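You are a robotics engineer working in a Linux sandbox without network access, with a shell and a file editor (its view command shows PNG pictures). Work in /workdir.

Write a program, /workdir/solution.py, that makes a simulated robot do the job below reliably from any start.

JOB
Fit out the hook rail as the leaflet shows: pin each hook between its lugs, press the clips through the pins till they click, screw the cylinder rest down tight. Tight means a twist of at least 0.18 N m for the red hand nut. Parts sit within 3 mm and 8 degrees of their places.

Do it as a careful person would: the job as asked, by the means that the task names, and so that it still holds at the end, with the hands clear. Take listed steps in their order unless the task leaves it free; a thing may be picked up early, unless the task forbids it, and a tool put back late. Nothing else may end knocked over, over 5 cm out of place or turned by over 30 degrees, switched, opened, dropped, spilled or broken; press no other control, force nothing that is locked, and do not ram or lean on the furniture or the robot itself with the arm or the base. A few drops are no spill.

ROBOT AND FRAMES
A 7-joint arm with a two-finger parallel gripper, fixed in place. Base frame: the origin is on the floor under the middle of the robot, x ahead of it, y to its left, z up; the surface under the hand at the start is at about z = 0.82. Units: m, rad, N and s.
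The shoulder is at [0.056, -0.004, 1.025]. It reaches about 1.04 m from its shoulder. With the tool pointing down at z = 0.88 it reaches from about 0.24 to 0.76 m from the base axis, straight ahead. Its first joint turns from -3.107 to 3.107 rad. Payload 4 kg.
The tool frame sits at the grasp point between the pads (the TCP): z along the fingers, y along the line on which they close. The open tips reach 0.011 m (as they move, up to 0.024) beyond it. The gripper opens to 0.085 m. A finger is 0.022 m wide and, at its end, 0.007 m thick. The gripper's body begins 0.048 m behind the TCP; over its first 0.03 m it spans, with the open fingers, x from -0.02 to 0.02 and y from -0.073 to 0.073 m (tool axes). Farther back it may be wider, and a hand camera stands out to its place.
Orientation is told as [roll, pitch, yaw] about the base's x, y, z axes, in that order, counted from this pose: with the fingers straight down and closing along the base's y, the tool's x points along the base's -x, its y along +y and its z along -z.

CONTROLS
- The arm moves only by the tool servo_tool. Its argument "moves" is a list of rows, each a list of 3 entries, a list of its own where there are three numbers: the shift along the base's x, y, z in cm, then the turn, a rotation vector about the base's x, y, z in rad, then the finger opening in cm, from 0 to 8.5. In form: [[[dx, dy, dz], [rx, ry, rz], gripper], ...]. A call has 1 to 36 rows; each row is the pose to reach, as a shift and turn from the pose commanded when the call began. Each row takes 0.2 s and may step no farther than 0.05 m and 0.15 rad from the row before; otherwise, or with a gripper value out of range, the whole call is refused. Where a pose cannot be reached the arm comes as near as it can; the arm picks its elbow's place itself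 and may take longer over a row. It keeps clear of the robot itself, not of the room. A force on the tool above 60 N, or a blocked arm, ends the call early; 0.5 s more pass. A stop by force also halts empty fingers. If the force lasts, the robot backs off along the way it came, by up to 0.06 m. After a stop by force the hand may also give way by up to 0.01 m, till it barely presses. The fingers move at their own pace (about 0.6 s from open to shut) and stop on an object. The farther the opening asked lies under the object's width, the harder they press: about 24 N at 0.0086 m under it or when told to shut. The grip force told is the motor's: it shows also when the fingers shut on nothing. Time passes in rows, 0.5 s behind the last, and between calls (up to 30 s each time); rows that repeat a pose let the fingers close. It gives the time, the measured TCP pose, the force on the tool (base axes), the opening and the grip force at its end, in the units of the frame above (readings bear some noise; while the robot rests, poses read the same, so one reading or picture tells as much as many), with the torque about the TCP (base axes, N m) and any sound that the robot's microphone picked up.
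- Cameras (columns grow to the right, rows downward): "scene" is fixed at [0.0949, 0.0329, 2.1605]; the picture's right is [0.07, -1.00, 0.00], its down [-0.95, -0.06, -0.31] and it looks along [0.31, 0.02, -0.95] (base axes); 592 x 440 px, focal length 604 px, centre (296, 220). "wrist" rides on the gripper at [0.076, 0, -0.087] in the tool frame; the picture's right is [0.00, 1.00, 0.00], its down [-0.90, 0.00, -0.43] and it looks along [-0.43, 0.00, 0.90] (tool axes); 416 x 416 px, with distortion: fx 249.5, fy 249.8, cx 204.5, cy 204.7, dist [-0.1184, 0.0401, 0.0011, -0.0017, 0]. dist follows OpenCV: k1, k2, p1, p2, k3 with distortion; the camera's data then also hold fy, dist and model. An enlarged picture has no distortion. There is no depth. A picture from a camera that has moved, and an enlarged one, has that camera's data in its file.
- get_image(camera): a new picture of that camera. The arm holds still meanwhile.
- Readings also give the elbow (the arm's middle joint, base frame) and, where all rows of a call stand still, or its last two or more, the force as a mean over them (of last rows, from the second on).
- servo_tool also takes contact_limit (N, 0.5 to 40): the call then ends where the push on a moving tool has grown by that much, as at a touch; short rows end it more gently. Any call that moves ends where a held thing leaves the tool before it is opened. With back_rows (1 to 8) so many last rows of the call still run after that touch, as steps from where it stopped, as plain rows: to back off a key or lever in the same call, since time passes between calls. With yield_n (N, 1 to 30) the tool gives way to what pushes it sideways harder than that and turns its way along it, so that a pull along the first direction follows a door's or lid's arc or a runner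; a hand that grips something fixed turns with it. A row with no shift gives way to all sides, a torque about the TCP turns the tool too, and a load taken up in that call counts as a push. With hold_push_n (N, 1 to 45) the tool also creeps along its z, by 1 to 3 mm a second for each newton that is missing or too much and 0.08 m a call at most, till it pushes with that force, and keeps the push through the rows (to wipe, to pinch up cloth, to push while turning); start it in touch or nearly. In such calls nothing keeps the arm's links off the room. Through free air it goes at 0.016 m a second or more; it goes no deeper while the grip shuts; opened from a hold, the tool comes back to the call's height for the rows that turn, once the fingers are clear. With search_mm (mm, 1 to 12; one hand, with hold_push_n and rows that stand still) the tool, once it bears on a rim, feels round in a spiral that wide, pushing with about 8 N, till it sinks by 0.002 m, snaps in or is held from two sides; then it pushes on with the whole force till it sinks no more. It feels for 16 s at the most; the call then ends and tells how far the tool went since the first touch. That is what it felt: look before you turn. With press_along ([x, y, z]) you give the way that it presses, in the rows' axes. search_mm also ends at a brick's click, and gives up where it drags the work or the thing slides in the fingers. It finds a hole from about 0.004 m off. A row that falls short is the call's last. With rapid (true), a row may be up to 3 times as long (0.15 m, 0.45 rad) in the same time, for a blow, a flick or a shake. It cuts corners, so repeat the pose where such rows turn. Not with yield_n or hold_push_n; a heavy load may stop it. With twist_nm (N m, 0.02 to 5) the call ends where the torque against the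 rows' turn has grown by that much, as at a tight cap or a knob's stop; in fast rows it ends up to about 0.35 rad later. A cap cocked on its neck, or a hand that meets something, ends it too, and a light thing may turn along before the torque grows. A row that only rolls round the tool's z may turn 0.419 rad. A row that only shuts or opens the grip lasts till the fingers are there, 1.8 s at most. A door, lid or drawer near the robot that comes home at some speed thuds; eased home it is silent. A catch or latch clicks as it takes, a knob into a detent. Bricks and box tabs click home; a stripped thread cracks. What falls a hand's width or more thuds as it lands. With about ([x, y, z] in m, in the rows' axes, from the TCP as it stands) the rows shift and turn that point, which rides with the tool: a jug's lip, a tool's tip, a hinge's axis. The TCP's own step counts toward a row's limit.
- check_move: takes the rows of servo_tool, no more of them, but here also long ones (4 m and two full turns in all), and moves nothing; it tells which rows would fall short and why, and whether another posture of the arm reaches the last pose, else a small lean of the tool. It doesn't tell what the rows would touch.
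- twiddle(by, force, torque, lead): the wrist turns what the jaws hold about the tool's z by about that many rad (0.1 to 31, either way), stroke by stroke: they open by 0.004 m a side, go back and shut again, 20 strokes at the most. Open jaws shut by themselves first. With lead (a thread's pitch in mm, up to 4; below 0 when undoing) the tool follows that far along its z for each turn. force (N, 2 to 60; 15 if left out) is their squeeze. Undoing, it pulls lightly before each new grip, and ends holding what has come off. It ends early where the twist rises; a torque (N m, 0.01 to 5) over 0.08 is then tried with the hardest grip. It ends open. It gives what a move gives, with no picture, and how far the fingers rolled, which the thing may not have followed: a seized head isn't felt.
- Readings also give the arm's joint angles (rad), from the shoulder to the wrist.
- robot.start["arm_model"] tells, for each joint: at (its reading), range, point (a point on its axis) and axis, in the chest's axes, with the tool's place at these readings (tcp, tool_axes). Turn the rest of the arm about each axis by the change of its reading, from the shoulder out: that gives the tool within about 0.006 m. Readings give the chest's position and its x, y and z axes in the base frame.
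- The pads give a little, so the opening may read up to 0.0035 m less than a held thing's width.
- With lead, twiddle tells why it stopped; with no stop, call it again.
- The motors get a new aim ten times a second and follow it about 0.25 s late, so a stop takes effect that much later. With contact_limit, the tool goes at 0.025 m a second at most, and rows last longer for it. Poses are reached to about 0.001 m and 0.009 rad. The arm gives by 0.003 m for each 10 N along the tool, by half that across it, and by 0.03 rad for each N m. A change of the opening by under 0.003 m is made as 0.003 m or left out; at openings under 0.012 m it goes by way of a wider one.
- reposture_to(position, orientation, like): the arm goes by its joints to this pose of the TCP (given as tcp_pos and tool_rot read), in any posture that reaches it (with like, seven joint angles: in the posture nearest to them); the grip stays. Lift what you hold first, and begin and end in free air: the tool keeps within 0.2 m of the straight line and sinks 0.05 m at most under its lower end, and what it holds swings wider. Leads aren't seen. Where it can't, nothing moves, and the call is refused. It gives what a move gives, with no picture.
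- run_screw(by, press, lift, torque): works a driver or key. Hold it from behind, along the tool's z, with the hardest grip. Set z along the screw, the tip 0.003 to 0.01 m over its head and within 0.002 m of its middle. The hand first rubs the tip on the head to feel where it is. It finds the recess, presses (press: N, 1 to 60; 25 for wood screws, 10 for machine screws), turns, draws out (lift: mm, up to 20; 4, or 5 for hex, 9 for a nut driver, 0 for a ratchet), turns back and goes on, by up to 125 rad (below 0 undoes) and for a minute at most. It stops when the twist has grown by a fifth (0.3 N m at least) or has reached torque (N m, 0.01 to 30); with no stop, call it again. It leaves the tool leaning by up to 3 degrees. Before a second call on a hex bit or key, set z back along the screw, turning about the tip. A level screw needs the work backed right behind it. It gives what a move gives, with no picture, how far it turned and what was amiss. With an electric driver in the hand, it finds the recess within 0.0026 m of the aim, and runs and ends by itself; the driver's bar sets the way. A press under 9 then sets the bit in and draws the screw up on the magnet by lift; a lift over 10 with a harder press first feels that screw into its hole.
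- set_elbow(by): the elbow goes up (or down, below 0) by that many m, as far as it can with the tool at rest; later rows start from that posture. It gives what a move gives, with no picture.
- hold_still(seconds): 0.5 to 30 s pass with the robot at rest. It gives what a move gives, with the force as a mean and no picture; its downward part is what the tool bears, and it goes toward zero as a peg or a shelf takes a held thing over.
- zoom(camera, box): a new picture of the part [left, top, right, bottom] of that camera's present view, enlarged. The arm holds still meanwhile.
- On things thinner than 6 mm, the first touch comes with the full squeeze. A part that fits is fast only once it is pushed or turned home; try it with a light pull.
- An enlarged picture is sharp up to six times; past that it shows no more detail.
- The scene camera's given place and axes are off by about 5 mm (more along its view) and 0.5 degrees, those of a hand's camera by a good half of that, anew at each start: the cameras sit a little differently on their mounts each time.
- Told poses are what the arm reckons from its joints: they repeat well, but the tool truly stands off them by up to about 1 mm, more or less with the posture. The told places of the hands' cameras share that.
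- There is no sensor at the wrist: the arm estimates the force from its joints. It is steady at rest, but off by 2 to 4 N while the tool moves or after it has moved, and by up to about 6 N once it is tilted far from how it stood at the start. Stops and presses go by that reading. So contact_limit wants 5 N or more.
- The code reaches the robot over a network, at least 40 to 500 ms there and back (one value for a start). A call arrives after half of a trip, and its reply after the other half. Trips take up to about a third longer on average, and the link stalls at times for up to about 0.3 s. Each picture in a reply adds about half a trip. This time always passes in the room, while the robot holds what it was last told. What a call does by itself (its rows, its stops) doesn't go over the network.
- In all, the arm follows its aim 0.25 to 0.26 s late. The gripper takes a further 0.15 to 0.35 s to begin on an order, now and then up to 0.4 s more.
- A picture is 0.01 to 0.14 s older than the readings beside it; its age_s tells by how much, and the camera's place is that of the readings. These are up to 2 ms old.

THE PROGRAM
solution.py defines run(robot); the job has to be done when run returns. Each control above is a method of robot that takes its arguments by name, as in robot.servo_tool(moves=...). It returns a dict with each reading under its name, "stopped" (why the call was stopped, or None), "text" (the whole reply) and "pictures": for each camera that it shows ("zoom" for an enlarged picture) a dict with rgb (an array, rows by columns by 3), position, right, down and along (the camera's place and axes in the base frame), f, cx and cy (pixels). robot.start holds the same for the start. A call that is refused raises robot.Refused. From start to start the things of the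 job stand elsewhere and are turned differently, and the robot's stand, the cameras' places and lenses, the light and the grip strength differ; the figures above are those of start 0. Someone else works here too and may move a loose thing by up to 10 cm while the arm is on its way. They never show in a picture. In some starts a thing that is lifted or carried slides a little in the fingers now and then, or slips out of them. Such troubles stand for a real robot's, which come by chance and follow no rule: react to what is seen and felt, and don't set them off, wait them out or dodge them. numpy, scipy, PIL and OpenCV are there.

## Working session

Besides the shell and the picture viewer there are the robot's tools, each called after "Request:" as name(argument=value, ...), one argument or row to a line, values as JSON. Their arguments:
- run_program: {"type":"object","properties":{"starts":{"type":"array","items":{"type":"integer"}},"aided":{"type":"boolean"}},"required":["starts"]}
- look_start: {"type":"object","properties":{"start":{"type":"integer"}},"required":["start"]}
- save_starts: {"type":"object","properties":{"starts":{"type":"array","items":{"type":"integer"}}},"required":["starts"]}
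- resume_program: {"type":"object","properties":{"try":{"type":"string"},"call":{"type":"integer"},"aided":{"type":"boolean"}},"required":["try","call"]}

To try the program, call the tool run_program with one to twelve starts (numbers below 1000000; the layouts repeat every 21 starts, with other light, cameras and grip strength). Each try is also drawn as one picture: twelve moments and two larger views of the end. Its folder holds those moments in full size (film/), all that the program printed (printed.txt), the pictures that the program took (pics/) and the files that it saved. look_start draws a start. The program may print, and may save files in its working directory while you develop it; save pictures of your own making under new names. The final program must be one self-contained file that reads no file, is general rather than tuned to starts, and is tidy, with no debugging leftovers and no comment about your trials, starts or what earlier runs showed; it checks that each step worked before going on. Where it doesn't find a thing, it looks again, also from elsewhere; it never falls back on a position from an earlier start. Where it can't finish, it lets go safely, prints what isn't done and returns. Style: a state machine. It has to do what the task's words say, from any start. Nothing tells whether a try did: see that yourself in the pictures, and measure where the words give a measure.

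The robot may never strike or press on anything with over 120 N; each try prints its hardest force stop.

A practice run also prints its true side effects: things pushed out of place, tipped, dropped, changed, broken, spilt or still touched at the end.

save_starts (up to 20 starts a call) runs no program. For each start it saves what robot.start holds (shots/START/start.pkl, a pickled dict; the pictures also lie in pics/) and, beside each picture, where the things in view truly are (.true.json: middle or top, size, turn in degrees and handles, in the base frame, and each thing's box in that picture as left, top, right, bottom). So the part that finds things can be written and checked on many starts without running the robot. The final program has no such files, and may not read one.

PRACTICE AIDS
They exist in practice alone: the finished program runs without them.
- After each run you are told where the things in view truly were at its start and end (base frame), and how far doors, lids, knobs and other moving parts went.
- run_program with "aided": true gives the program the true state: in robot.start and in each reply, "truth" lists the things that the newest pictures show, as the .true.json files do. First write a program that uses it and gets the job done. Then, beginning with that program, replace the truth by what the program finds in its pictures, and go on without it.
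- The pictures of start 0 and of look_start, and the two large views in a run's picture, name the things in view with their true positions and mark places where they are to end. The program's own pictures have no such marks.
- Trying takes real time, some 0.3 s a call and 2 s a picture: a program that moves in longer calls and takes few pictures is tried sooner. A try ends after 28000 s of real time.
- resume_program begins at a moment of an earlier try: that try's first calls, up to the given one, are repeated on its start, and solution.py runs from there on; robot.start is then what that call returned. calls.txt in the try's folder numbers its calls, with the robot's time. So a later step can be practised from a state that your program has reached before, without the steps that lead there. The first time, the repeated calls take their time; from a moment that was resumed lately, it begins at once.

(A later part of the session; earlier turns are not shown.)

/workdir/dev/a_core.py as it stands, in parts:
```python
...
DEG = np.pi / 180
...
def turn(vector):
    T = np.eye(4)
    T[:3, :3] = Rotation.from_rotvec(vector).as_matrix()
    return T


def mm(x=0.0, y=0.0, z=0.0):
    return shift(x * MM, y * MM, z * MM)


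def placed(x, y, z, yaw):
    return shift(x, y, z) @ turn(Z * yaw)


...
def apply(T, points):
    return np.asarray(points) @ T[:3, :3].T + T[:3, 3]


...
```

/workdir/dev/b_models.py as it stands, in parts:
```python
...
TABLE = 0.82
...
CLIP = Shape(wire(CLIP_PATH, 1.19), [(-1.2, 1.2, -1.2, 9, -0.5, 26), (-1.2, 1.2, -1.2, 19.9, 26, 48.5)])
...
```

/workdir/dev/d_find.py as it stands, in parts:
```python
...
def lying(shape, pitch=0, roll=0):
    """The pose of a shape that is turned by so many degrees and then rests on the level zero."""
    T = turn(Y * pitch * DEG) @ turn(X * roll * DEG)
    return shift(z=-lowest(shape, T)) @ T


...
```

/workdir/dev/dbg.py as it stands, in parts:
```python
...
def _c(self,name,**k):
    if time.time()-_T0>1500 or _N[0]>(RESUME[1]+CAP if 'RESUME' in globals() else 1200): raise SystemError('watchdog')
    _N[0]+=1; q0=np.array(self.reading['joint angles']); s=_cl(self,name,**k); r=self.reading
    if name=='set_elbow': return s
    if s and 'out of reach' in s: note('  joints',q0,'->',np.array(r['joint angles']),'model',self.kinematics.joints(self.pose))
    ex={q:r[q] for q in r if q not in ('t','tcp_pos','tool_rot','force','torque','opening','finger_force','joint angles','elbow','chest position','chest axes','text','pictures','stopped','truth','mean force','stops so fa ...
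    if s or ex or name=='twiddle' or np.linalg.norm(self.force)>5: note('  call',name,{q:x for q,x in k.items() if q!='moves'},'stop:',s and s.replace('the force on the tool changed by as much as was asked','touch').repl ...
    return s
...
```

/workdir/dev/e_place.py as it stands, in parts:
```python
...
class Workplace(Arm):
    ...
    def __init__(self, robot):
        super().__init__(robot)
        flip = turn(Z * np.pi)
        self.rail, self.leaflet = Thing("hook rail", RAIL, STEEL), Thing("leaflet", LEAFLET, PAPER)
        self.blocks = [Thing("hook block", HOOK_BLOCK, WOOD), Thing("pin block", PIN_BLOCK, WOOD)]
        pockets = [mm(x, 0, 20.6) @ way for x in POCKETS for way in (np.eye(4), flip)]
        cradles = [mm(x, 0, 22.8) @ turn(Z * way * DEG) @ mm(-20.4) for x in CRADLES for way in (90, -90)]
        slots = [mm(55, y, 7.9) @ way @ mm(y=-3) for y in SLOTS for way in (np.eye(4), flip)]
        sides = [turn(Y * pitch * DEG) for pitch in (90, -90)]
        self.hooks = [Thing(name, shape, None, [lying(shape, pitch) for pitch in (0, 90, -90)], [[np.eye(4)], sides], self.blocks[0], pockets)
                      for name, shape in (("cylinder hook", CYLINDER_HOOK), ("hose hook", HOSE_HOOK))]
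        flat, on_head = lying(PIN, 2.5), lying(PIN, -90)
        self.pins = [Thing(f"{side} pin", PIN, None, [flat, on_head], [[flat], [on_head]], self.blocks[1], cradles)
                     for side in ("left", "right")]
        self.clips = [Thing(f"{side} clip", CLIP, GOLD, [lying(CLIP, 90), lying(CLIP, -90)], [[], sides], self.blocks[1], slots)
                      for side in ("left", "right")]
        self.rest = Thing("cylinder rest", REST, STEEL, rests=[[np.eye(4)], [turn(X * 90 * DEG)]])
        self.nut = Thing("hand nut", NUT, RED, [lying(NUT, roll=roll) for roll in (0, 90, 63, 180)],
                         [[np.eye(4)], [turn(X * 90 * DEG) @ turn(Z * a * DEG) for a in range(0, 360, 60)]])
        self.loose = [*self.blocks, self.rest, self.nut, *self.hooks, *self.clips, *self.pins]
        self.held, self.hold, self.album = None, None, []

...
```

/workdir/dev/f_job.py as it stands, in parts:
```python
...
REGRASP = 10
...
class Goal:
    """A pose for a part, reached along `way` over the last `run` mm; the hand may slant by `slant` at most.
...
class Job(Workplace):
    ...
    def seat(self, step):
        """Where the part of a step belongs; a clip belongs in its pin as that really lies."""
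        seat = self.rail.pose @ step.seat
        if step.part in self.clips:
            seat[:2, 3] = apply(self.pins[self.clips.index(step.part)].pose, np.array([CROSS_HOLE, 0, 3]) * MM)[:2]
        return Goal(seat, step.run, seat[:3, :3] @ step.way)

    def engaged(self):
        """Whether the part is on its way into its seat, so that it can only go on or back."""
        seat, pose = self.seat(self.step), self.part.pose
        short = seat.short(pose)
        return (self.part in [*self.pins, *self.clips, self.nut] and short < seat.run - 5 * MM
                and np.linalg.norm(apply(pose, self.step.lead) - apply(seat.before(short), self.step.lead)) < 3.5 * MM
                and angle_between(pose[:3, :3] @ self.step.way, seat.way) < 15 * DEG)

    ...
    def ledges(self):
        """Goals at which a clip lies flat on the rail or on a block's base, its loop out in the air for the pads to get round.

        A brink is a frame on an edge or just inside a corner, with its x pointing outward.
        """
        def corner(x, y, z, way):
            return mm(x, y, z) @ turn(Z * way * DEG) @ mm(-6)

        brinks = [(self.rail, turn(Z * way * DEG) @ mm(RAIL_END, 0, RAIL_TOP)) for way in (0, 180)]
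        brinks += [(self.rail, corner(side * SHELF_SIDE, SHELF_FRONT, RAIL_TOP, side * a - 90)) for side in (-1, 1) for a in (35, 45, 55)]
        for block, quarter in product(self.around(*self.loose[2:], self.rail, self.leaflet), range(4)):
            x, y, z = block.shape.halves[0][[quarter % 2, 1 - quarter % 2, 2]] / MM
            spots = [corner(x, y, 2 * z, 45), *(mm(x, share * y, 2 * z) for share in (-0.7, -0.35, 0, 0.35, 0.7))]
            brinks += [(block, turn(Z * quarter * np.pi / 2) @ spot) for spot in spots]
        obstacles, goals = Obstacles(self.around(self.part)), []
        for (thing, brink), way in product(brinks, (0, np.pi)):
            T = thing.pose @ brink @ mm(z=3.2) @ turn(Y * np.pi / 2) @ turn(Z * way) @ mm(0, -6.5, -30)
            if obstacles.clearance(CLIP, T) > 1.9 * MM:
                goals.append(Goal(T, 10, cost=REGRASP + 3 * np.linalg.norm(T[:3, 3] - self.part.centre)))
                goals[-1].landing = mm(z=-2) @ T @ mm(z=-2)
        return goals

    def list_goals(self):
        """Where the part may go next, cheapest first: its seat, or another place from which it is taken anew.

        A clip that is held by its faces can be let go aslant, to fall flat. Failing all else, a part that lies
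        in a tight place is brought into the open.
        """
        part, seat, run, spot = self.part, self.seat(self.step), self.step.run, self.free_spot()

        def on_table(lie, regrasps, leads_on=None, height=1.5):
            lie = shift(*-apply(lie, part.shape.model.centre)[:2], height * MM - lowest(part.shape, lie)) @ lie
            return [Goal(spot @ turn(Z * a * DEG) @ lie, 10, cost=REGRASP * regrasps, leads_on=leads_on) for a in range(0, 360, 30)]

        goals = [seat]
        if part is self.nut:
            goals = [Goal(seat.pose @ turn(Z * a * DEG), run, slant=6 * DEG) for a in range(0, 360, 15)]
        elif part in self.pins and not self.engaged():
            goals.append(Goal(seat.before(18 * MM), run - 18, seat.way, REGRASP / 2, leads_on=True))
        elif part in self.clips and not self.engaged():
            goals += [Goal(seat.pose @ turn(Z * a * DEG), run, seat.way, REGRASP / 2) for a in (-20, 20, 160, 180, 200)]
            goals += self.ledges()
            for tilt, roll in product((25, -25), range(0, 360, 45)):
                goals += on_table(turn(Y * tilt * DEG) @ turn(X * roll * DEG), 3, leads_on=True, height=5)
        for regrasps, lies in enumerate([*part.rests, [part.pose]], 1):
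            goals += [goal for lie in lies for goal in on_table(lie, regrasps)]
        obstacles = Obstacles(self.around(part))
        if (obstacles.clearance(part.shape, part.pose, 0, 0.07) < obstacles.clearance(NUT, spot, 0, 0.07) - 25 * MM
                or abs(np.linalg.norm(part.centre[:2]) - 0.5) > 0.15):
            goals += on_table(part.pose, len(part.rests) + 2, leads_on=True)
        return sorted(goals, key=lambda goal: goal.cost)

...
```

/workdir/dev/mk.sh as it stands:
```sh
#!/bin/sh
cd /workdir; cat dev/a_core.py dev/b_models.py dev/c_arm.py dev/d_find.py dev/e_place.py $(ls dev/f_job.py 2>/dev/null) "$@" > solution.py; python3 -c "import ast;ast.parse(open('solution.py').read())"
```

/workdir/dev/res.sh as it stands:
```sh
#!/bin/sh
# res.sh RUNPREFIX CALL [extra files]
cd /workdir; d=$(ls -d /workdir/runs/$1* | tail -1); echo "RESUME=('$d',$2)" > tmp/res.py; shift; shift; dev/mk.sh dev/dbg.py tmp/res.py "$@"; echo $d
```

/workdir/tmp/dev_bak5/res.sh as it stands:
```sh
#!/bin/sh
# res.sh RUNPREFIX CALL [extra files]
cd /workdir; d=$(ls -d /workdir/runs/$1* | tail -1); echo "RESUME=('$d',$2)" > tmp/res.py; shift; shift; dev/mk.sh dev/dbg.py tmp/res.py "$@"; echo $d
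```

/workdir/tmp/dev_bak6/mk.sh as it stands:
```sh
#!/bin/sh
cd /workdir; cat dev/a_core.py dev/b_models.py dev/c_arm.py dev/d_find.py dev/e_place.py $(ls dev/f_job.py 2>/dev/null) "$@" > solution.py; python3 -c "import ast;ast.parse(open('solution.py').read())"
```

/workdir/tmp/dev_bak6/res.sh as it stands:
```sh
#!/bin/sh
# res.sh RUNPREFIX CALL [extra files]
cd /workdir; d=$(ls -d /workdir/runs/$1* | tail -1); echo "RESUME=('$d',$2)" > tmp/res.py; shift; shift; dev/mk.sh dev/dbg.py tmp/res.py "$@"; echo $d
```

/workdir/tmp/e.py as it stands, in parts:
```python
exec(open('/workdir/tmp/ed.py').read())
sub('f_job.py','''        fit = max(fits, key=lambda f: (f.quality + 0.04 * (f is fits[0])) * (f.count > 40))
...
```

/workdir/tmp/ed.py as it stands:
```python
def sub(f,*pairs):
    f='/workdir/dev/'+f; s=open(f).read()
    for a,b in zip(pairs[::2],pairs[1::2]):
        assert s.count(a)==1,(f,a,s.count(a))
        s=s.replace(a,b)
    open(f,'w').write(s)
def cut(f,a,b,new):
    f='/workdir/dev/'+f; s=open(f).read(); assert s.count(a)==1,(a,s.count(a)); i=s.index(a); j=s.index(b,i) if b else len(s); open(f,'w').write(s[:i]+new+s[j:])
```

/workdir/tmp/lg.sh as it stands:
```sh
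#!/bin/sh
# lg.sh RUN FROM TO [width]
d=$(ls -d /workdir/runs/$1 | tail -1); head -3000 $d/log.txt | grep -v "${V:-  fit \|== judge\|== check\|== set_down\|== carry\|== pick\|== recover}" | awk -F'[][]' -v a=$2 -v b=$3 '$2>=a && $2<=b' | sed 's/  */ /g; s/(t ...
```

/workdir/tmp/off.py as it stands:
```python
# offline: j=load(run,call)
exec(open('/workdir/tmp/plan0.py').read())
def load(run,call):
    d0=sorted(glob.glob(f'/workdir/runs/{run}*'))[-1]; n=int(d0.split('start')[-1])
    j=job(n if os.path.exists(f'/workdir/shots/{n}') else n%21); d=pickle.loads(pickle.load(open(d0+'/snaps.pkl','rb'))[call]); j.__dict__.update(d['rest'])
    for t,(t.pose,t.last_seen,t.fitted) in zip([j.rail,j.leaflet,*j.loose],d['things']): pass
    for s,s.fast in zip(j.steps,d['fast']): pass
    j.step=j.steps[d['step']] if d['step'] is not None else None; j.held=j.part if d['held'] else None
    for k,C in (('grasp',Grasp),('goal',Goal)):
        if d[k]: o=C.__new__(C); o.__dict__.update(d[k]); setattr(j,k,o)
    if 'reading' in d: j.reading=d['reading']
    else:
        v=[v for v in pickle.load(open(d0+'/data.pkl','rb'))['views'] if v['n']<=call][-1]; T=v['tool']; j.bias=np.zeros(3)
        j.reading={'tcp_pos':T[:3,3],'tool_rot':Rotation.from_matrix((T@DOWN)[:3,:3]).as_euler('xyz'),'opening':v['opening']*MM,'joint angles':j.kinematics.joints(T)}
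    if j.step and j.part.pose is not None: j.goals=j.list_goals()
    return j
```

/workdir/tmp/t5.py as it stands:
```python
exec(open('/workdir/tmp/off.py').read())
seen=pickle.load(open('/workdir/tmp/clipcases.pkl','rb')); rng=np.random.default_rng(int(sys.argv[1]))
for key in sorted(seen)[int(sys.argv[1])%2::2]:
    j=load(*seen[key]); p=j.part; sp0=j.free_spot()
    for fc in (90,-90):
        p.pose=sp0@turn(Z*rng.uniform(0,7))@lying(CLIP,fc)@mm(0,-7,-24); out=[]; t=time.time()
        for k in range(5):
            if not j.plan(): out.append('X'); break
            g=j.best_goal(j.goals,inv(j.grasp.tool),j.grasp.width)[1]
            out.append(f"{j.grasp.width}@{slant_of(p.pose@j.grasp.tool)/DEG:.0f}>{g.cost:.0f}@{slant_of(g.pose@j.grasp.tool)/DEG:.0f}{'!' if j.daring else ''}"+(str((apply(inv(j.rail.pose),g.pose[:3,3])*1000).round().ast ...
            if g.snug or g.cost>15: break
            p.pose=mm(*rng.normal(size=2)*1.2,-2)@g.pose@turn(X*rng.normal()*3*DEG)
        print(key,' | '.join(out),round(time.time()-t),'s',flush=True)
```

```bash
cd /workdir; nproc; python3 - <<'E'
s=open('tmp/t5.py').read()
s=s.replace("if g.snug or g.cost>15: break","if g.final or g.cost>15: break").replace("            p.pose=mm(*rng","            if g.snug: p.pose=g.pose; continue\n            p.pose=mm(*rng")
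open('tmp/t5.py','w').write(s)
E
(timeout 500 python3 tmp/t5.py 0 > tmp/o0.txt 2>&1 &  timeout 500 python3 tmp/t5.py 1 > tmp/o1.txt 2>&1; wait); cat tmp/o0.txt tmp/o1.txt | cut -c1-170
```

```text
2
(0, 2) 48.2@0>11@0[-293  -65   11] | 21.3@45>0@45 1 s
(0, 2) 48.2@0>11@0[-282  -72   11] | 21.3@60>0@30 1 s
(1, 2) 21.3@0>30@65! 11 s
(1, 2) 48.2@0>11@0[179 -93  10] | 21.3@45>0@45 1 s
(2, 2) 48.2@0>30@65! 11 s
(2, 2) 48.2@0>10@0[139   6  69] | 21.3@45>0@45 1 s
(3, 2) 48.2@0>30@65! 9 s
(3, 2) 48.2@0>11@0[139   6  69] | 21.3@60>0@30 1 s
(4, 2) 48.2@0>30@65! 8 s
(4, 2) 48.2@0>12@0[ 301 -137    9] | 21.3@45>0@45 1 s
(5, 2) 48.2@0>30@65! 9 s
(5, 2) 48.2@0>11@0[311 -57  11] | 21.3@45>0@45 1 s
(6, 2) 48.2@0>30@65! 11 s
(6, 2) 48.2@0>10@0[ 134 -117    9] | 21.3@45>0@45 1 s
(7, 2) 48.2@0>30@65! 10 s
(7, 2) 48.2@0>11@0[139   6  69] | 21.3@0>10@0[139   6  69] | 21.3@45>0@45 2 s
(8, 2) 48.2@0>30@65! 10 s
(8, 2) 48.2@0>11@0[139   6  69] | 21.3@45>0@45 1 s
(9, 2) 48.2@0>30@65! 9 s
(9, 2) 48.2@0>11@0[139   6  69] | 21.3@45>0@45 1 s
(10, 2) 48.2@0>30@65! 9 s
(10, 2) 48.2@0>10@0[-305  -39   10] | 21.3@45>0@45 0 s
(11, 2) 48.2@0>30@65! 9 s
(11, 2) 48.2@0>11@0[139   7  69] | 21.3@45>0@45 1 s
(13, 2) 48.2@0>30@65! 9 s
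(13, 2) 48.2@0>11@0[139   7  69] | 21.3@45>0@45 1 s
(0, 5) 48.2@0>30@65! 9 s
(0, 5) 48.2@0>11@0[-282  -72   11] | 21.3@45>0@45 1 s
(1, 5) 48.2@0>30@65! 12 s
(1, 5) 48.2@0>11@0[291 -91  10] | 21.3@45>0@45 1 s
(2, 5) 21.3@0>30@65! 11 s
(2, 5) 48.2@0>11@0[ 327 -128   10] | 21.3@45>0@45 1 s
(3, 5) 48.2@0>30@65! 9 s
(3, 5) 48.2@0>11@0[370  -3  11] | 21.3@60>0@30 1 s
(4, 5) 48.2@0>30@65! 9 s
(4, 5) 48.2@0>12@0[ 301 -137    9] | 48.2@0>10@0[ 301 -137    9] | 21.3@45>0@45 2 s
(5, 5) 48.2@0>30@65! 10 s
(5, 5) 48.2@0>11@0[311 -57  11] | 48.2@0>10@0[311 -57  11] | 21.3@60>0@30 1 s
(6, 5) 48.2@0>30@65! 12 s
(6, 5) 48.2@0>10@0[ 134 -117    9] | 21.3@45>0@45 1 s
(7, 5) 48.2@0>30@65! 11 s
(7, 5) 21.3@0>11@0[139   6  69] | 21.3@45>0@45 2 s
(8, 5) 48.2@0>30@65! 9 s
(8, 5) 48.2@0>11@0[393 -97  11] | 21.3@60>0@30 1 s
(9, 5) 48.2@0>30@65! 10 s
(9, 5) 21.3@0>11@0[139   6  69] | 21.3@45>0@45 2 s
(10, 5) 48.2@0>30@65! 9 s
(10, 5) 48.2@0>10@0[-305  -39   10] | 21.3@45>0@45 0 s
(11, 5) 48.2@0>30@65! 9 s
(11, 5) 21.3@0>11@0[139   7  69] | 21.3@45>0@45 2 s
(13, 5) 48.2@0>30@65! 10 s
(13, 5) 21.3@0>11@0[139   7  69] | 21.3@45>0@45 2 s
```

```bash
cd /workdir; python3 - <<'E'
exec(open('tmp/ed.py').read())
sub('f_job.py',
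'''        elif part in self.clips and not self.engaged():
            goals += [Goal(seat.pose @ turn(Z * a * DEG), run, seat.way, REGRASP / 2) for a in (-20, 20, 160, 180, 200)]
            goals += self.ledges()
            for tilt, roll in product((25, -25), range(0, 360, 45)):
                goals += on_table(turn(Y * tilt * DEG) @ turn(X * roll * DEG), 3, leads_on=True, height=5)
''','''        elif part in self.clips:
            goals += [Goal(seat.pose @ turn(Z * a * DEG), run, seat.way, REGRASP / 2) for a in (-20, 20) if not self.engaged()]
            goals += self.ledges()
            for (tilt, regrasps), roll in product(((-25, 2.5), (25, 4.5)), range(0, 360, 45)):
                goals += on_table(turn(Y * tilt * DEG) @ turn(X * roll * DEG), regrasps, leads_on=True, height=5)
''',
'''        A clip that is held by its faces can be let go aslant, to fall flat. Failing all else, a part that lies
        in a tight place is brought into the open.''',
'''        A clip can be let go aslant, to fall on the face that is to be next to the hook. Failing all else, a part
        that lies in a tight place is brought into the open.''',
'''        for (thing, brink), way in product(brinks, (0, np.pi)):''','''        for (thing, brink), (way, regrasps) in product(brinks, ((np.pi, 1), (0, 3))):''',
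'''cost=REGRASP + 3 * np.linalg.norm''','''cost=REGRASP * regrasps + 3 * np.linalg.norm''')
sub('e_place.py','[lying(CLIP, 90), lying(CLIP, -90)], [[], sides], self','[lying(CLIP, 90), lying(CLIP, -90)], [[], sides[1:], [], sides[:1]], self')
s=open('tmp/t5.py').read()
s=s.replace("for k in range(5)","for k in range(7)").replace("if g.final or g.cost>15: break","""if g.final: break
            if g.cost in (25,45): p.pose=placed(*apply(g.pose,CLIP.model.centre)[:2],TABLE,rng.uniform(0,7))@lying(CLIP,-90 if g.cost==25 else 90)@mm(0,-7,-24); continue""").replace("if 9<g.cost<15","if g.cost%5")
open('tmp/t5.py','w').write(s)
E
dev/mk.sh; (timeout 560 python3 tmp/t5.py 0 > tmp/o0.txt 2>&1 &  timeout 560 python3 tmp/t5.py 1 > tmp/o1.txt 2>&1; wait); cat tmp/o0.txt tmp/o1.txt | cut -c1-200
```

```text
(0, 2) 48.2@0>31@0[-293  -65   11] | 21.3@45>0@45 1 s
(0, 2) 48.2@0>11@0[-282  -72   11] | 21.3@60>0@30 1 s
(1, 2) 21.3@0>31@0[139  -6  69] | 21.3@60>25@55 | 48.2@0>11@0[179 -93  10] | 21.3@45>0@45 3 s
(1, 2) 48.2@0>11@0[179 -93  10] | 21.3@45>0@45 1 s
(2, 2) 48.2@0>30@0[139  -7  69] | 21.3@60>25@55 | 48.2@0>10@0[139   6  69] | 21.3@45>0@45 3 s
(2, 2) 48.2@0>10@0[139   6  69] | 21.3@45>0@45 1 s
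(3, 2) 48.2@0>31@0[139  -7  69] | 21.3@60>25@55 | 48.2@0>11@0[139   6  69] | 21.3@45>0@45 3 s
(3, 2) 48.2@0>11@0[139   6  69] | 21.3@60>0@30 1 s
(4, 2) 21.3@0>31@0![-10 -15  69] | 21.3@60>25@55 | 48.2@0>12@0[ 301 -137    9] | 21.3@45>0@45 12 s
(4, 2) 48.2@0>12@0[ 301 -137    9] | 21.3@45>0@45 1 s
(5, 2) 48.2@0>31@0[139  -6  69] | 21.3@15>30@15[139  -6  69] | 21.3@60>25@55 | 48.2@0>11@0[311 -57  11] | 21.3@45>0@45 3 s
(5, 2) 48.2@0>11@0[311 -57  11] | 21.3@30>0@60 1 s
(6, 2) 21.3@0>30@0![-10 -15  69] | 21.3@60>25@55 | 48.2@0>10@0[ 134 -117    9] | 21.3@45>0@45 14 s
(6, 2) 48.2@0>10@0[ 134 -117    9] | 21.3@45>0@45 0 s
(7, 2) 48.2@0>31@0[139  -7  69] | 21.3@60>25@55 | 48.2@0>11@0[139   6  69] | 21.3@45>0@45 3 s
(7, 2) 48.2@0>11@0[139   6  69] | 21.3@45>0@45 1 s
(8, 2) 48.2@0>31@0[139  -6  69] | 21.3@60>25@55 | 48.2@0>11@0[139   6  69] | 21.3@45>0@45 3 s
(8, 2) 48.2@0>11@0[139   6  69] | 21.3@45>0@45 1 s
(9, 2) 48.2@0>31@0[139  -6  69] | 21.3@0>30@0[139  -6  69] | 21.3@60>25@55 | 48.2@0>11@0[139   6  69] | 21.3@45>0@45 3 s
(9, 2) 48.2@0>11@0[139   6  69] | 21.3@45>0@45 1 s
(10, 2) 48.2@0>31@0[139  -7  69] | 21.3@60>25@55 | 48.2@0>10@0[-305  -39   10] | 21.3@45>0@45 2 s
(10, 2) 48.2@0>10@0[-305  -39   10] | 21.3@45>0@45 0 s
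(11, 2) 48.2@0>31@0[139  -6  69] | 21.3@60>25@55 | 48.2@0>11@0[139   7  69] | 21.3@60>0@30 3 s
(11, 2) 48.2@0>11@0[139   7  69] | 21.3@45>0@45 1 s
(13, 2) 48.2@0>31@0![139  -7  69] | 21.3@45>45@20 | 48.2@0>31@0![139  -7  69] | 21.3@30>45@35 | 48.2@0>31@0![139  -7  69] | 21.3@30>45@35 | 48.2@0>31@0![139  -7  69] 37 s
(13, 2) 48.2@0>11@0[139   7  69] | 21.3@45>0@45 1 s
(0, 5) 21.3@0>31@0[139  -6  69] | 21.3@0>30@0[139  -6  69] | 21.3@0>30@0[139  -6  69] | 21.3@60>25@55 | 48.2@0>11@0[-282  -72   11] | 21.3@45>0@45 4 s
(0, 5) 48.2@0>11@0[-282  -72   11] | 21.3@45>0@45 1 s
(1, 5) 21.3@0>31@0[139  -6  69] | 21.3@60>25@55 | 48.2@0>11@0[179 -93  10] | 48.2@0>10@0[291 -91  10] | 21.3@45>0@45 5 s
(1, 5) 21.3@0>11@0[179 -93  10] | 21.3@45>0@45 1 s
(2, 5) 21.3@0>30@0[139  -7  69] | 21.3@60>25@55 | 48.2@0>11@0[ 327 -128   10] | 21.3@45>0@45 4 s
(2, 5) 48.2@0>11@0[ 327 -128   10] | 21.3@60>0@30 1 s
(3, 5) 21.3@0>31@0[139  -7  69] | 21.3@60>25@55 | 48.2@0>11@0[370  -3  11] | 21.3@60>0@30 3 s
(3, 5) 48.2@0>11@0[370  -3  11] | 21.3@60>0@30 1 s
(4, 5) 48.2@0>45@65! | 48.2@0>45@65! | 48.2@0>45@65! | 48.2@0>45@65! | 48.2@0>45@65! | 48.2@0>45@65! | 48.2@0>45@65! 53 s
(4, 5) 48.2@0>12@0[ 301 -137    9] | 21.3@45>0@45 1 s
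(5, 5) 21.3@0>31@0[139  -6  69] | 21.3@60>25@55 | 48.2@0>11@0[311 -57  11] | 21.3@45>0@45 3 s
(5, 5) 48.2@0>11@0[311 -57  11] | 21.3@45>0@45 1 s
(6, 5) 48.2@0>45@65! | 21.3@0>45@65! | 48.2@0>45@65! | 48.2@0>45@65! | 48.2@0>45@65! | 48.2@0>45@65! | 48.2@0>45@65! 67 s
(6, 5) 48.2@0>10@0[ 134 -117    9] | 21.3@45>0@45 1 s
(7, 5) 21.3@0>31@0[139  -7  69] | 21.3@0>30@0[139  -7  69] | 21.3@0>30@0[139  -7  69] | 21.3@60>25@55 | 21.3@0>11@0[139   6  69] | 21.3@45>0@45 6 s
(7, 5) 21.3@0>11@0[139   6  69] | 21.3@60>0@30 2 s
(8, 5) 21.3@0>31@0[139  -6  69] | 21.3@60>25@55 | 48.2@0>11@0[393 -97  11] | 21.3@60>0@30 3 s
(8, 5) 48.2@0>11@0[393 -97  11] | 21.3@60>0@30 1 s
(9, 5) 21.3@0>31@0[139  -6  69] | 21.3@60>25@55 | 21.3@0>11@0[139   6  69] | 21.3@45>0@45 5 s
(9, 5) 21.3@0>11@0[139   6  69] | 21.3@45>0@45 2 s
(10, 5) 21.3@0>31@0[139  -7  69] | 21.3@60>25@55 | 48.2@0>10@0[-305  -39   10] | 21.3@45>0@45 3 s
(10, 5) 48.2@0>10@0[-305  -39   10] | 21.3@45>0@45 0 s
(11, 5) 21.3@0>31@0[139  -6  69] | 21.3@0>30@0[139  -6  69] | 21.3@15>30@15[139  -6  69] | 21.3@60>25@55 | 21.3@0>11@0[139   7  69] | 21.3@45>0@45 4 s
(11, 5) 21.3@0>11@0[139   7  69] | 21.3@45>0@45 1 s
(13, 5) 21.3@0>31@0![139  -7  69] | 21.3@30>45@35 | 21.3@0>31@0![139  -7  69] | 21.3@30>45@35 | 21.3@0>31@0![139  -7  69] | 21.3@30>45@35 | 21.3@0>31@0![139  -7  69] 40 s
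(13, 5) 21.3@0>11@0[139   7  69] | 21.3@0>10@0[139   7  69] | 21.3@45>0@45 2 s
```

```bash
cd /workdir; python3 - <<'E'
exec(open('tmp/ed.py').read())
sub('f_job.py','((-25, 2.5), (25, 4.5))','((-15, 2.5), (15, 4.5))')
E
dev/mk.sh; (timeout 560 python3 tmp/t5.py 0 > tmp/o0.txt 2>&1 &  timeout 560 python3 tmp/t5.py 1 > tmp/o1.txt 2>&1; wait); cat tmp/o0.txt tmp/o1.txt | awk 'NR%2==1' | cut -c1-200
```

```text
(0, 2) 48.2@0>31@0[-293  -65   11] | 21.3@45>0@45 1 s
(1, 2) 21.3@0>31@0[176 -80  10] | 21.3@45>25@60 | 48.2@0>11@0[179 -93  10] | 21.3@45>0@45 2 s
(2, 2) 48.2@0>30@0[139  -7  69] | 21.3@60>25@45 | 48.2@0>10@0[139   6  69] | 21.3@45>0@45 2 s
(3, 2) 48.2@0>31@0[139  -7  69] | 21.3@60>25@45 | 48.2@0>11@0[139   6  69] | 21.3@45>0@45 2 s
(4, 2) 48.2@0>31@0[ 295 -148    9] | 21.3@45>25@60 | 48.2@0>12@0[ 301 -137    9] | 21.3@45>0@45 3 s
(5, 2) 48.2@0>31@0[355 -42  11] | 21.3@60>25@45 | 48.2@0>11@0[311 -57  11] | 21.3@45>0@45 2 s
(6, 2) 48.2@0>30@0[ 129 -105    9] | 21.3@45>25@60 | 48.2@0>10@0[ 134 -117    9] | 21.3@45>0@45 2 s
(7, 2) 48.2@0>31@0[139  -7  69] | 21.3@45>25@60 | 48.2@0>11@0[139   6  69] | 21.3@45>0@45 3 s
(8, 2) 48.2@0>31@0[139  -6  69] | 21.3@60>25@45 | 48.2@0>11@0[139   6  69] | 21.3@60>0@30 3 s
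(9, 2) 48.2@0>31@0[139  -6  69] | 21.3@45>25@60 | 48.2@0>11@0[139   6  69] | 21.3@45>0@45 3 s
(10, 2) 48.2@0>31@0[-317  -34   10] | 21.3@60>25@45 | 48.2@0>10@0[-305  -39   10] | 21.3@60>0@30 1 s
(11, 2) 48.2@0>31@0[139  -6  69] | 21.3@60>25@45 | 48.2@0>11@0[139   7  69] | 21.3@45>0@45 3 s
(13, 2) 48.2@0>31@0[139  -7  69] | 21.3@45>25@60 | 48.2@0>11@0[139   7  69] | 21.3@45>0@45 3 s
(0, 5) 48.2@0>31@0[-293  -65   11] | 21.3@60>25@45 | 48.2@0>11@0[-282  -72   11] | 21.3@45>0@45 1 s
(1, 5) 48.2@0>31@0[176 -80  10] | 21.3@45>25@60 | 21.3@0>11@0[179 -93  10] | 21.3@45>0@45 2 s
(2, 5) 48.2@0>31@0[ 323 -140   10] | 21.3@60>25@45 | 48.2@0>11@0[ 327 -128   10] | 48.2@0>10@0[ 327 -128   10] | 21.3@45>0@45 3 s
(3, 5) 48.2@0>30@0[363 -14  11] | 21.3@60>25@45 | 48.2@0>11@0[370  -3  11] | 21.3@60>0@30 2 s
(4, 5) 48.2@0>31@0[ 295 -148    9] | 21.3@45>25@60 | 48.2@0>12@0[ 301 -137    9] | 21.3@45>0@45 3 s
(5, 5) 48.2@0>31@0[355 -42  11] | 21.3@60>25@45 | 48.2@0>11@0[311 -57  11] | 21.3@45>0@45 2 s
(6, 5) 48.2@0>30@0[ 129 -105    9] | 21.3@45>25@60 | 48.2@0>10@0[ 134 -117    9] | 21.3@60>0@30 1 s
(7, 5) 21.3@0>31@0[139  -7  69] | 21.3@60>25@45 | 21.3@0>11@0[139   6  69] | 21.3@45>0@45 5 s
(8, 5) 48.2@0>31@0[ 386 -107   11] | 21.3@45>25@60 | 48.2@0>11@0[393 -97  11] | 21.3@60>0@30 3 s
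(9, 5) 21.3@0>31@0[139  -6  69] | 21.3@45>25@60 | 21.3@0>11@0[139   6  69] | 21.3@60>0@30 4 s
(10, 5) 48.2@0>31@0[-317  -34   10] | 48.2@0>30@0[-317  -34   10] | 21.3@60>25@45 | 48.2@0>10@0[-305  -39   10] | 21.3@45>0@45 1 s
(11, 5) 21.3@0>31@0[139  -6  69] | 21.3@60>25@45 | 21.3@0>11@0[139   7  69] | 21.3@45>0@45 3 s
(13, 5) 21.3@0>31@0[139  -7  69] | 21.3@45>25@60 | 21.3@0>11@0[139   7  69] | 21.3@45>0@45 5 s
```

```bash
cd /workdir; sed -i 's/^CAP=300/CAP=450/; s/else 1200): raise/else 1600): raise/' dev/dbg.py; dev/res.sh 052_start16 763
```

```text
/workdir/runs/052_start16
```

Request:
resume_program(
  try="052_start16",
  call=763,
  aided=true,
)

```text
start 16: the program crashed; ended at 2477 s after 451 calls; force stops 0; side effects: none; picture: runs/054_start16/film.png
truly, at the start (base frame, m): cylinder hook middle [0.057, 0.512, 0.873], turned -80.0 degrees; clevis pin middle [0.275, 0.228, 0.831], turned -51.0 degrees; hose hook middle [0.047, 0.577, 0.865], turned -80.0 degrees; clevis pin middle [0.379, 0.246, 0.845], turned 81.0 degrees; cylinder rest middle [0.262, 0.437, 0.828], turned 14.0 degrees; hitch clip middle [0.431, 0.224, 0.852], turned -9.0 degrees; hitch clip middle [0.439, 0.279, 0.852], turned -9.0 degrees; red hand nut middle [0.185, 0.329, 0.83], turned 23.0 degrees; pin block middle [0.379, 0.25, 0.832], turned -9.0 degrees
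truly, at the end (base frame, m): cylinder hook middle [0.266, 0.534, 0.931], turned -45.0 degrees; clevis pin middle [0.418, 0.395, 0.901], turned 135.0 degrees; hose hook middle [0.415, 0.387, 0.923], turned -45.0 degrees; clevis pin middle [0.275, 0.538, 0.901], turned -47.0 degrees; cylinder rest middle [0.262, 0.438, 0.828], turned 13.0 degrees; hitch clip middle [0.29, 0.535, 0.911], turned -41.0 degrees; hitch clip middle [0.418, 0.162, 0.821], turned 54.0 degrees; red hand nut middle [0.185, 0.329, 0.83], turned 23.0 degrees; hook block middle [0.06, 0.546, 0.829], turned -80.0 degrees
 3: the held thing left the tool).
Trouble: the arm stopped (stopped in row 3: the held thing left the tool).
Traceback (most recent call last):
  File "solution.py", line 2289, in run
    else: j.run()
          ~~~~~^^
  File "solution.py", line 1601, in run
    state = state()
  File "solution.py", line 2225, in g
    try: r=f(self,*a,**k)
           ~^^^^^^^^^^^^^
  File "solution.py", line 1954, in find
    self.measure_blocks()
    ~~~~~~~~~~~~~~~~~~~^^
  File "solution.py", line 1300, in measure_blocks
    view = block.pose is not None and self.look_down_on(block.centre)
                                      ~~~~~~~~~~~~~~~~~^^^^^^^^^^^^^^
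  File "solution.py", line 1136, in look_down_on
    if self.stand_at(looking_at(point, self.kinematics.bearing(point) + side * DEG, slant + lean * DEG, distance)
       ~~~~~~~~~~~~~^^^^^^^^^^^^^^^^^^^^^^^^^^^^^^^^^^^^^^^^^^^^^^^^^^^^^^^^^^^^^^^^^^^^^^^^^^^^^^^^^^^^^^^^^^^^^
  File "solution.py", line 1125, in stand_at
    self.travel(T, legs)
    ~~~~~~~~~~~^^^^^^^^^
  File "solution.py", line 2208, in _t
    _tv(self,goal,legs); q=np.array(self.reading['joint angles']); e=self.kinematics.joints(goal)
    ~~~^^^^^^^^^^^^^^^^
  File "solution.py", line 1110, in travel
    self.take(legs or self.route(goal))
    ~~~~~~~~~^^^^^^^^^^^^^^^^^^^^^^^^^^
  File "solution.py", line 1105, in take
    self.move(T, 0.03 if k == len(legs) > 1 else 0.045, legs[-1][0] if turning else None)
    ~~~~~~~~~^^^^^^^^^^^^^^^^^^^^^^^^^^^^^^^^^^^^^^^^^^^^^^^^^^^^^^^^^^^^^^^^^^^^^^^^^^^^
  File "solution.py", line 664, in move
    stopped = self.follow(between(self.pose, goal, step, extra_turn=turns))
  File "solution.py", line 645, in follow
    stopped = self.call("servo_tool", moves=rows, **options)
  File "solution.py", line 2198, in _c
    if time.time()-_T0>1500 or _N[0]>(RESUME[1]+CAP if 'RESUME' in globals() else 1600): raise SystemError('watchdog')
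                                                                                         ^^^^^^^^^^^^^^^^^^^^^^^^^^^^^
SystemError: watchdog
```

```bash
cd /workdir; V="  fit \|== judge\|== check\|== set_down\|== recover" tmp/lg.sh 054_start16 0 1300 150
```

```text
[763] seat miss [ 313.63 324.61 819.81 -102.39 89.72 -84.65] fitted False
[763] == pick right clip t 1499
[763] grasp [[0.0, 9.4, 31.0], 21.3, 7, 0, 0, -90, ('depth', -0.8)] gap 33 slant 0 0.6 s
[772] {} F [-3.25 -0.59 16.66] w 21.6
[773] {} F [-4.01 1.19 16.23] w 21.2
[774] {} stop: row 3: the held thing left the tool {} F [-0.03 1.6 7.12] w 17.5
[775] == carry right clip t 1527
[776] !! TROUBLE the right clip was not made out in the fingers
[777] == find right clip t 1532
[782] changes 782 vs 26 [(132, [287, 268]), (20, [256, 301]), (20, [118, 94])]
[796] discern right clip [785, 793, 796] [336. 344. 830.] q [0.75, 0.75, 0.75, 0.75] [311.06 329.79 820.48 131.21 89.11 143.45] 6.9 s
[812] seat miss [ 310.62 329.46 819.8 -155.28 89.82 -142.69] fitted False
[812] == pick right clip t 1606
[812] grasp [[0.0, 9.4, 31.0], 21.3, 7, 0, 0, -90, ('depth', -0.8)] gap 33 slant 0 1.2 s
[821] {'cl': 5} stop: row 12: touch {} F [-0.2 2.3 -1.3] w 26.0
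[822] {} F [-1.89 0.22 10.08] w 26.4
[823] {} F [-3.8 -1.13 10.71] w 21.2
[824] {} stop: row 3: the held thing left the tool {} F [-0.73 -0.37 6. ] w 17.5
[825] == carry right clip t 1632
[826] hold change [ 1.92 -0.56 26.68 -12.13 2.04 4.18] w 17.5 grip 0.1 q 0.55
[826] goal cost 30.23600936123387
[831] !! TROUBLE the right clip was not made out in the fingers
[832] {} F [ 2.89 3.62 -2.88] w 33.5
[832] == find right clip t 1651
[838] changes 838 vs 35 [(163, [315, 67]), (33, [270, 69]), (11, [359, 58])]
[849] discern right clip [840, 844, 849] [298. 326. 828.] q [0.72, 0.72, 0.72, 0.72] [310.08 331.34 820.33 117.93 88.03 127.75] 4.9 s
[869] seat miss [310. 331.24 820.5 -92.99 89.62 -83.25] fitted False
[869] == pick right clip t 1728
[869] grasp [[0, 6, 24], 48.2, 6.0, 180, -90, 90, ('depth', -0.8)] gap 60 slant 0 0.8 s
[878] {'cl': 5} stop: row 11: touch {} F [-0.1 3.6 0.1] w 53.2
[879] {} F [ 0.31 -0.22 10.58] w 54.0
[880] {} F [ 0.48 -0.54 13.13] w 48.0
[881] {} F [0.27 1.73 5.22] w 48.0
[882] == carry right clip t 1755
[883] hold change [-0.37 -0.95 0.26 0.04 -0.35 -0.54] w 48.0 grip 17.8 q 0.76
[883] goal cost 30.41424810143585
[890] hold change [-0.31 -0.31 0.44 -0.31 0.34 0.04] w 47.6 grip 17.3 q 0.67
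[890] goal cost 30.41424810143585
[896] {'cl': 5} stop: row 9: touch {} F [-0.8 1.9 0.3] w 47.6
[896] part vs goal [ 1.22 -0.74 0.18 -0.15 -0.34 -0.06]
[903] seat miss [397.15 223.82 828.46 65.55 89.4 -32.51] fitted False
[903] == pick right clip t 1798
[903] grasp [[0.0, 9.4, 37.8], 21.3, 6.2, 0, 0, 330, 6, 5] gap 33 slant 60 0.4 s
[914] == carry right clip t 1821
[915] hold change [ 0.27 -0.45 0.15 0.25 0.26 1.17] w 21.2 grip 23.1 q 0.76
[915] goal cost 25.0
[923] hold change [ 0. 0.05 -0.12 0.16 0.42 0.29] w 21.2 grip 22.6 q 0.65
[923] goal cost 25.0
[926] part vs goal [-0.97 0.25 -3.61 0.3 0.14 0.1 ]
[931] == find right clip t 1855
[937] {} F [-0.28 2.93 -4.09] w 85.2
[946] discern right clip [941, 943, 946] [438. 281. 850.] q [0.21, 0.21, 0.21, 0.19] None 4.4 s
[949] changes 949 vs 30 [(158, [267, 346]), (29, [222, 343]), (22, [104, 257])]
[959] discern right clip [952, 956, 959] [415. 155. 830.] q [0.75, 0.75, 0.75, 0.75] [417.89 142.06 820.5 58.16 -89.74 66.5 ] 4.0 s
[974] seat miss [ 417.76 141.89 820.19 -103.77 -89.58 -131.41] fitted False
[974] == pick right clip t 1955
[974] grasp [[0, 6, 24], 48.2, 6.0, 0, 90, 90, ('depth', -0.8)] gap 60 slant 0 0.2 s
[981] {'cl': 5} stop: row 10: touch {} F [ 1.7 3.1 -1.4] w 53.2
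[982] {} F [-3.12 1.83 12.66] w 55.3
[983] {} F [-3.33 2. 12.67] w 48.0
[984] {} F [-2.59 1.52 4.56] w 48.0
[985] == carry right clip t 1976
[986] hold change [-0.36 -0.38 -0.03 0.11 -0.27 0.05] w 47.6 grip 17.7 q 0.75
[986] goal cost 10.318585974296433
[988] {} stop: row 6: the held thing left the tool {} F [-0.2 1.6 -2.3] w 44.5
[988] !! TROUBLE the arm stopped (stopped in row 6: the held thing left the tool)
[989] == find right clip t 1983
[993] changes 993 vs 30 [(150, [221, 336]), (24, [200, 296]), (22, [106, 260])]
[1003] discern right clip [996, 1000, 1003] [419. 160. 830.] q [0.76, 0.76, 0.76, 0.76] [434.58 181.61 820.92 -95.75 -89.79 159.3 ] 4.0 s
[1016] seat miss [434.71 181.51 819.97 -4.53 -89.74 68.18] fitted False
[1016] == pick right clip t 2040
[1016] grasp [[0.0, 9.4, 31.0], 21.3, 7, 180, 0, -90, ('depth', -0.8)] gap 33 slant 0 0.2 s
[1023] {'cl': 5} stop: row 12: touch {} F [-0.4 0.3 -0.5] w 26.4
[1024] {} F [-2.39 -0.81 11.74] w 26.8
[1025] {} F [-4.4 1.65 12.24] w 21.2
[1026] {} stop: row 3: the held thing left the tool {} F [-2.36 2.28 6.79] w 17.5
[1027] == carry right clip t 2061
[1028] hold change [ 0.64 1.63 26.8 -2.62 1.82 -3.33] w 17.5 grip 0.1 q 0.54
[1028] goal cost 10.176099124654439
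[1030] !! TROUBLE the right clip was not made out in the fingers
[1031] == find right clip t 2071
[1034] changes 1034 vs 30 [(150, [222, 335]), (27, [196, 298]), (22, [105, 259])]
[1042] discern right clip [1037, 1039, 1042] [442. 195. 836.] q [0.77, 0.77, 0.77, 0.77] [433.86 183.19 820.68 -81.45 -89.82 153.66] 5.7 s
[1056] seat miss [433.59 182.79 819.48 57.65 -89.23 14.71] fitted False
[1056] == pick right clip t 2123
[1056] grasp [[0.0, 9.4, 31.0], 21.3, 7, 0, 0, 90, ('depth', -0.8)] gap 33 slant 1 0.3 s
[1064] {'cl': 5} F [-0.83 3.31 4.15] w 26.4
[1065] {} F [-1.7 0.63 18.06] w 27.2
[1066] {} F [-1.58 -0.46 18.76] w 21.2
[1067] {} stop: row 3: the held thing left the tool {} F [0.45 1.85 7.01] w 17.9
[1068] == carry right clip t 2152
[1069] hold change [-0.82 0.37 27.99 -0.16 0.04 -1.76] w 17.9 grip 0.2 q 0.75
[1069] goal cost 10.180934839329815
[1071] !! TROUBLE the right clip was not made out in the fingers
[1072] == find right clip t 2161
[1076] changes 1076 vs 30 [(151, [224, 334]), (31, [193, 301]), (20, [106, 260])]
[1086] {} F [-1.03 4.09 -2.94] w 85.2
[1087] discern right clip [1079, 1084, 1087] [438. 197. 836.] q [0.76, 0.76, 0.76, 0.76] [ 434.16 184.09 820.97 175.88 -89.73 -101.78] 5.4 s
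[1088] {} F [-3.12 3.42 -1.96] w 85.2
[1099] seat miss [433.91 184.09 820.26 13.31 -89.82 60.85] fitted False
[1099] == pick right clip t 2222
[1099] grasp [[0.0, 9.4, 31.0], 21.3, 7, 0, 0, 90, ('depth', -0.8)] gap 33 slant 0 0.2 s
[1106] {'cl': 5} stop: row 10: touch {} F [-0.1 2.1 1.2] w 26.8
[1107] {} F [-2.05 0.45 13.41] w 27.2
[1108] {} F [-2.3 -0.13 13.1 ] w 21.2
[1109] {} F [-1.37 1.9 4.6 ] w 21.2
[1110] {'cl': 15} stop: row 9: the held thing left the tool {} F [ 0.19 2.73 -2.96] w 15.2
[1110] !! TROUBLE the arm stopped (stopped in row 9: the held thing left the tool)
[1111] == find right clip t 2248
[1116] changes 1116 vs 30 [(150, [221, 337]), (29, [190, 304]), (24, [107, 260])]
[1126] discern right clip [1119, 1123, 1126] [419. 160. 830.] q [0.77, 0.77, 0.77, 0.77] [431.79 183.67 820.34 -21.56 -89.71 92.89] 5.1 s
[1139] seat miss [430.93 184.22 818.7 19.27 -88.16 53.06] fitted False
[1139] == pick right clip t 2312
[1139] grasp [[0.0, 9.4, 31.0], 21.3, 7, 0, 0, 90, ('depth', -0.8)] gap 33 slant 2 0.2 s
[1147] {'cl': 5} stop: row 9: touch {} F [-0.1 3. 0.6] w 26.8
[1148] {} F [-2.59 1.21 13.12] w 27.2
[1149] {} F [-2.87 0.61 13.35] w 21.2
[1151] {'cl': 15} stop: row 3: the held thing left the tool {} F [-1.1 1.6 -1.4] w 12.7
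[1151] !! TROUBLE the arm stopped (stopped in row 3: the held thing left the tool)
[1152] == find right clip t 2338
[1157] changes 1157 vs 30 [(152, [221, 335]), (31, [189, 303]), (22, [106, 259])]
[1167] discern right clip [1160, 1164, 1167] [421. 160. 830.] q [0.78, 0.78, 0.78, 0.78] [430.41 184.98 820.34 -47.52 -89.74 125.4 ] 4.1 s
[1180] seat miss [430.18 184.92 820.22 102.17 -89.78 -24.37] fitted False
[1180] == pick right clip t 2400
[1180] grasp [[0.0, 9.4, 31.0], 21.3, 7, 0, 0, 90, ('depth', -0.8)] gap 33 slant 0 0.2 s
[1187] {'cl': 5} stop: row 11: touch {} F [ 0.4 3. -0.4] w 26.0
[1188] {} F [-1.18 0.98 12.44] w 26.8
[1189] {} F [-2.24 1.54 11.22] w 21.2
[1191] {'cl': 15} stop: row 3: the held thing left the tool {} F [0. 1.8 0. ] w 15.6
[1191] !! TROUBLE the arm stopped (stopped in row 3: the held thing left the tool)
[1192] == find right clip t 2424
[1197] changes 1197 vs 30 [(155, [224, 334]), (28, [187, 308]), (22, [106, 260])]
[1207] discern right clip [1200, 1204, 1207] [423. 159. 830.] q [0.78, 0.78, 0.78, 0.77] [429.37 185.49 820.84 -31.34 -89.78 115.59] 4.1 s
[1214] peak MB 244 cpu 103
```

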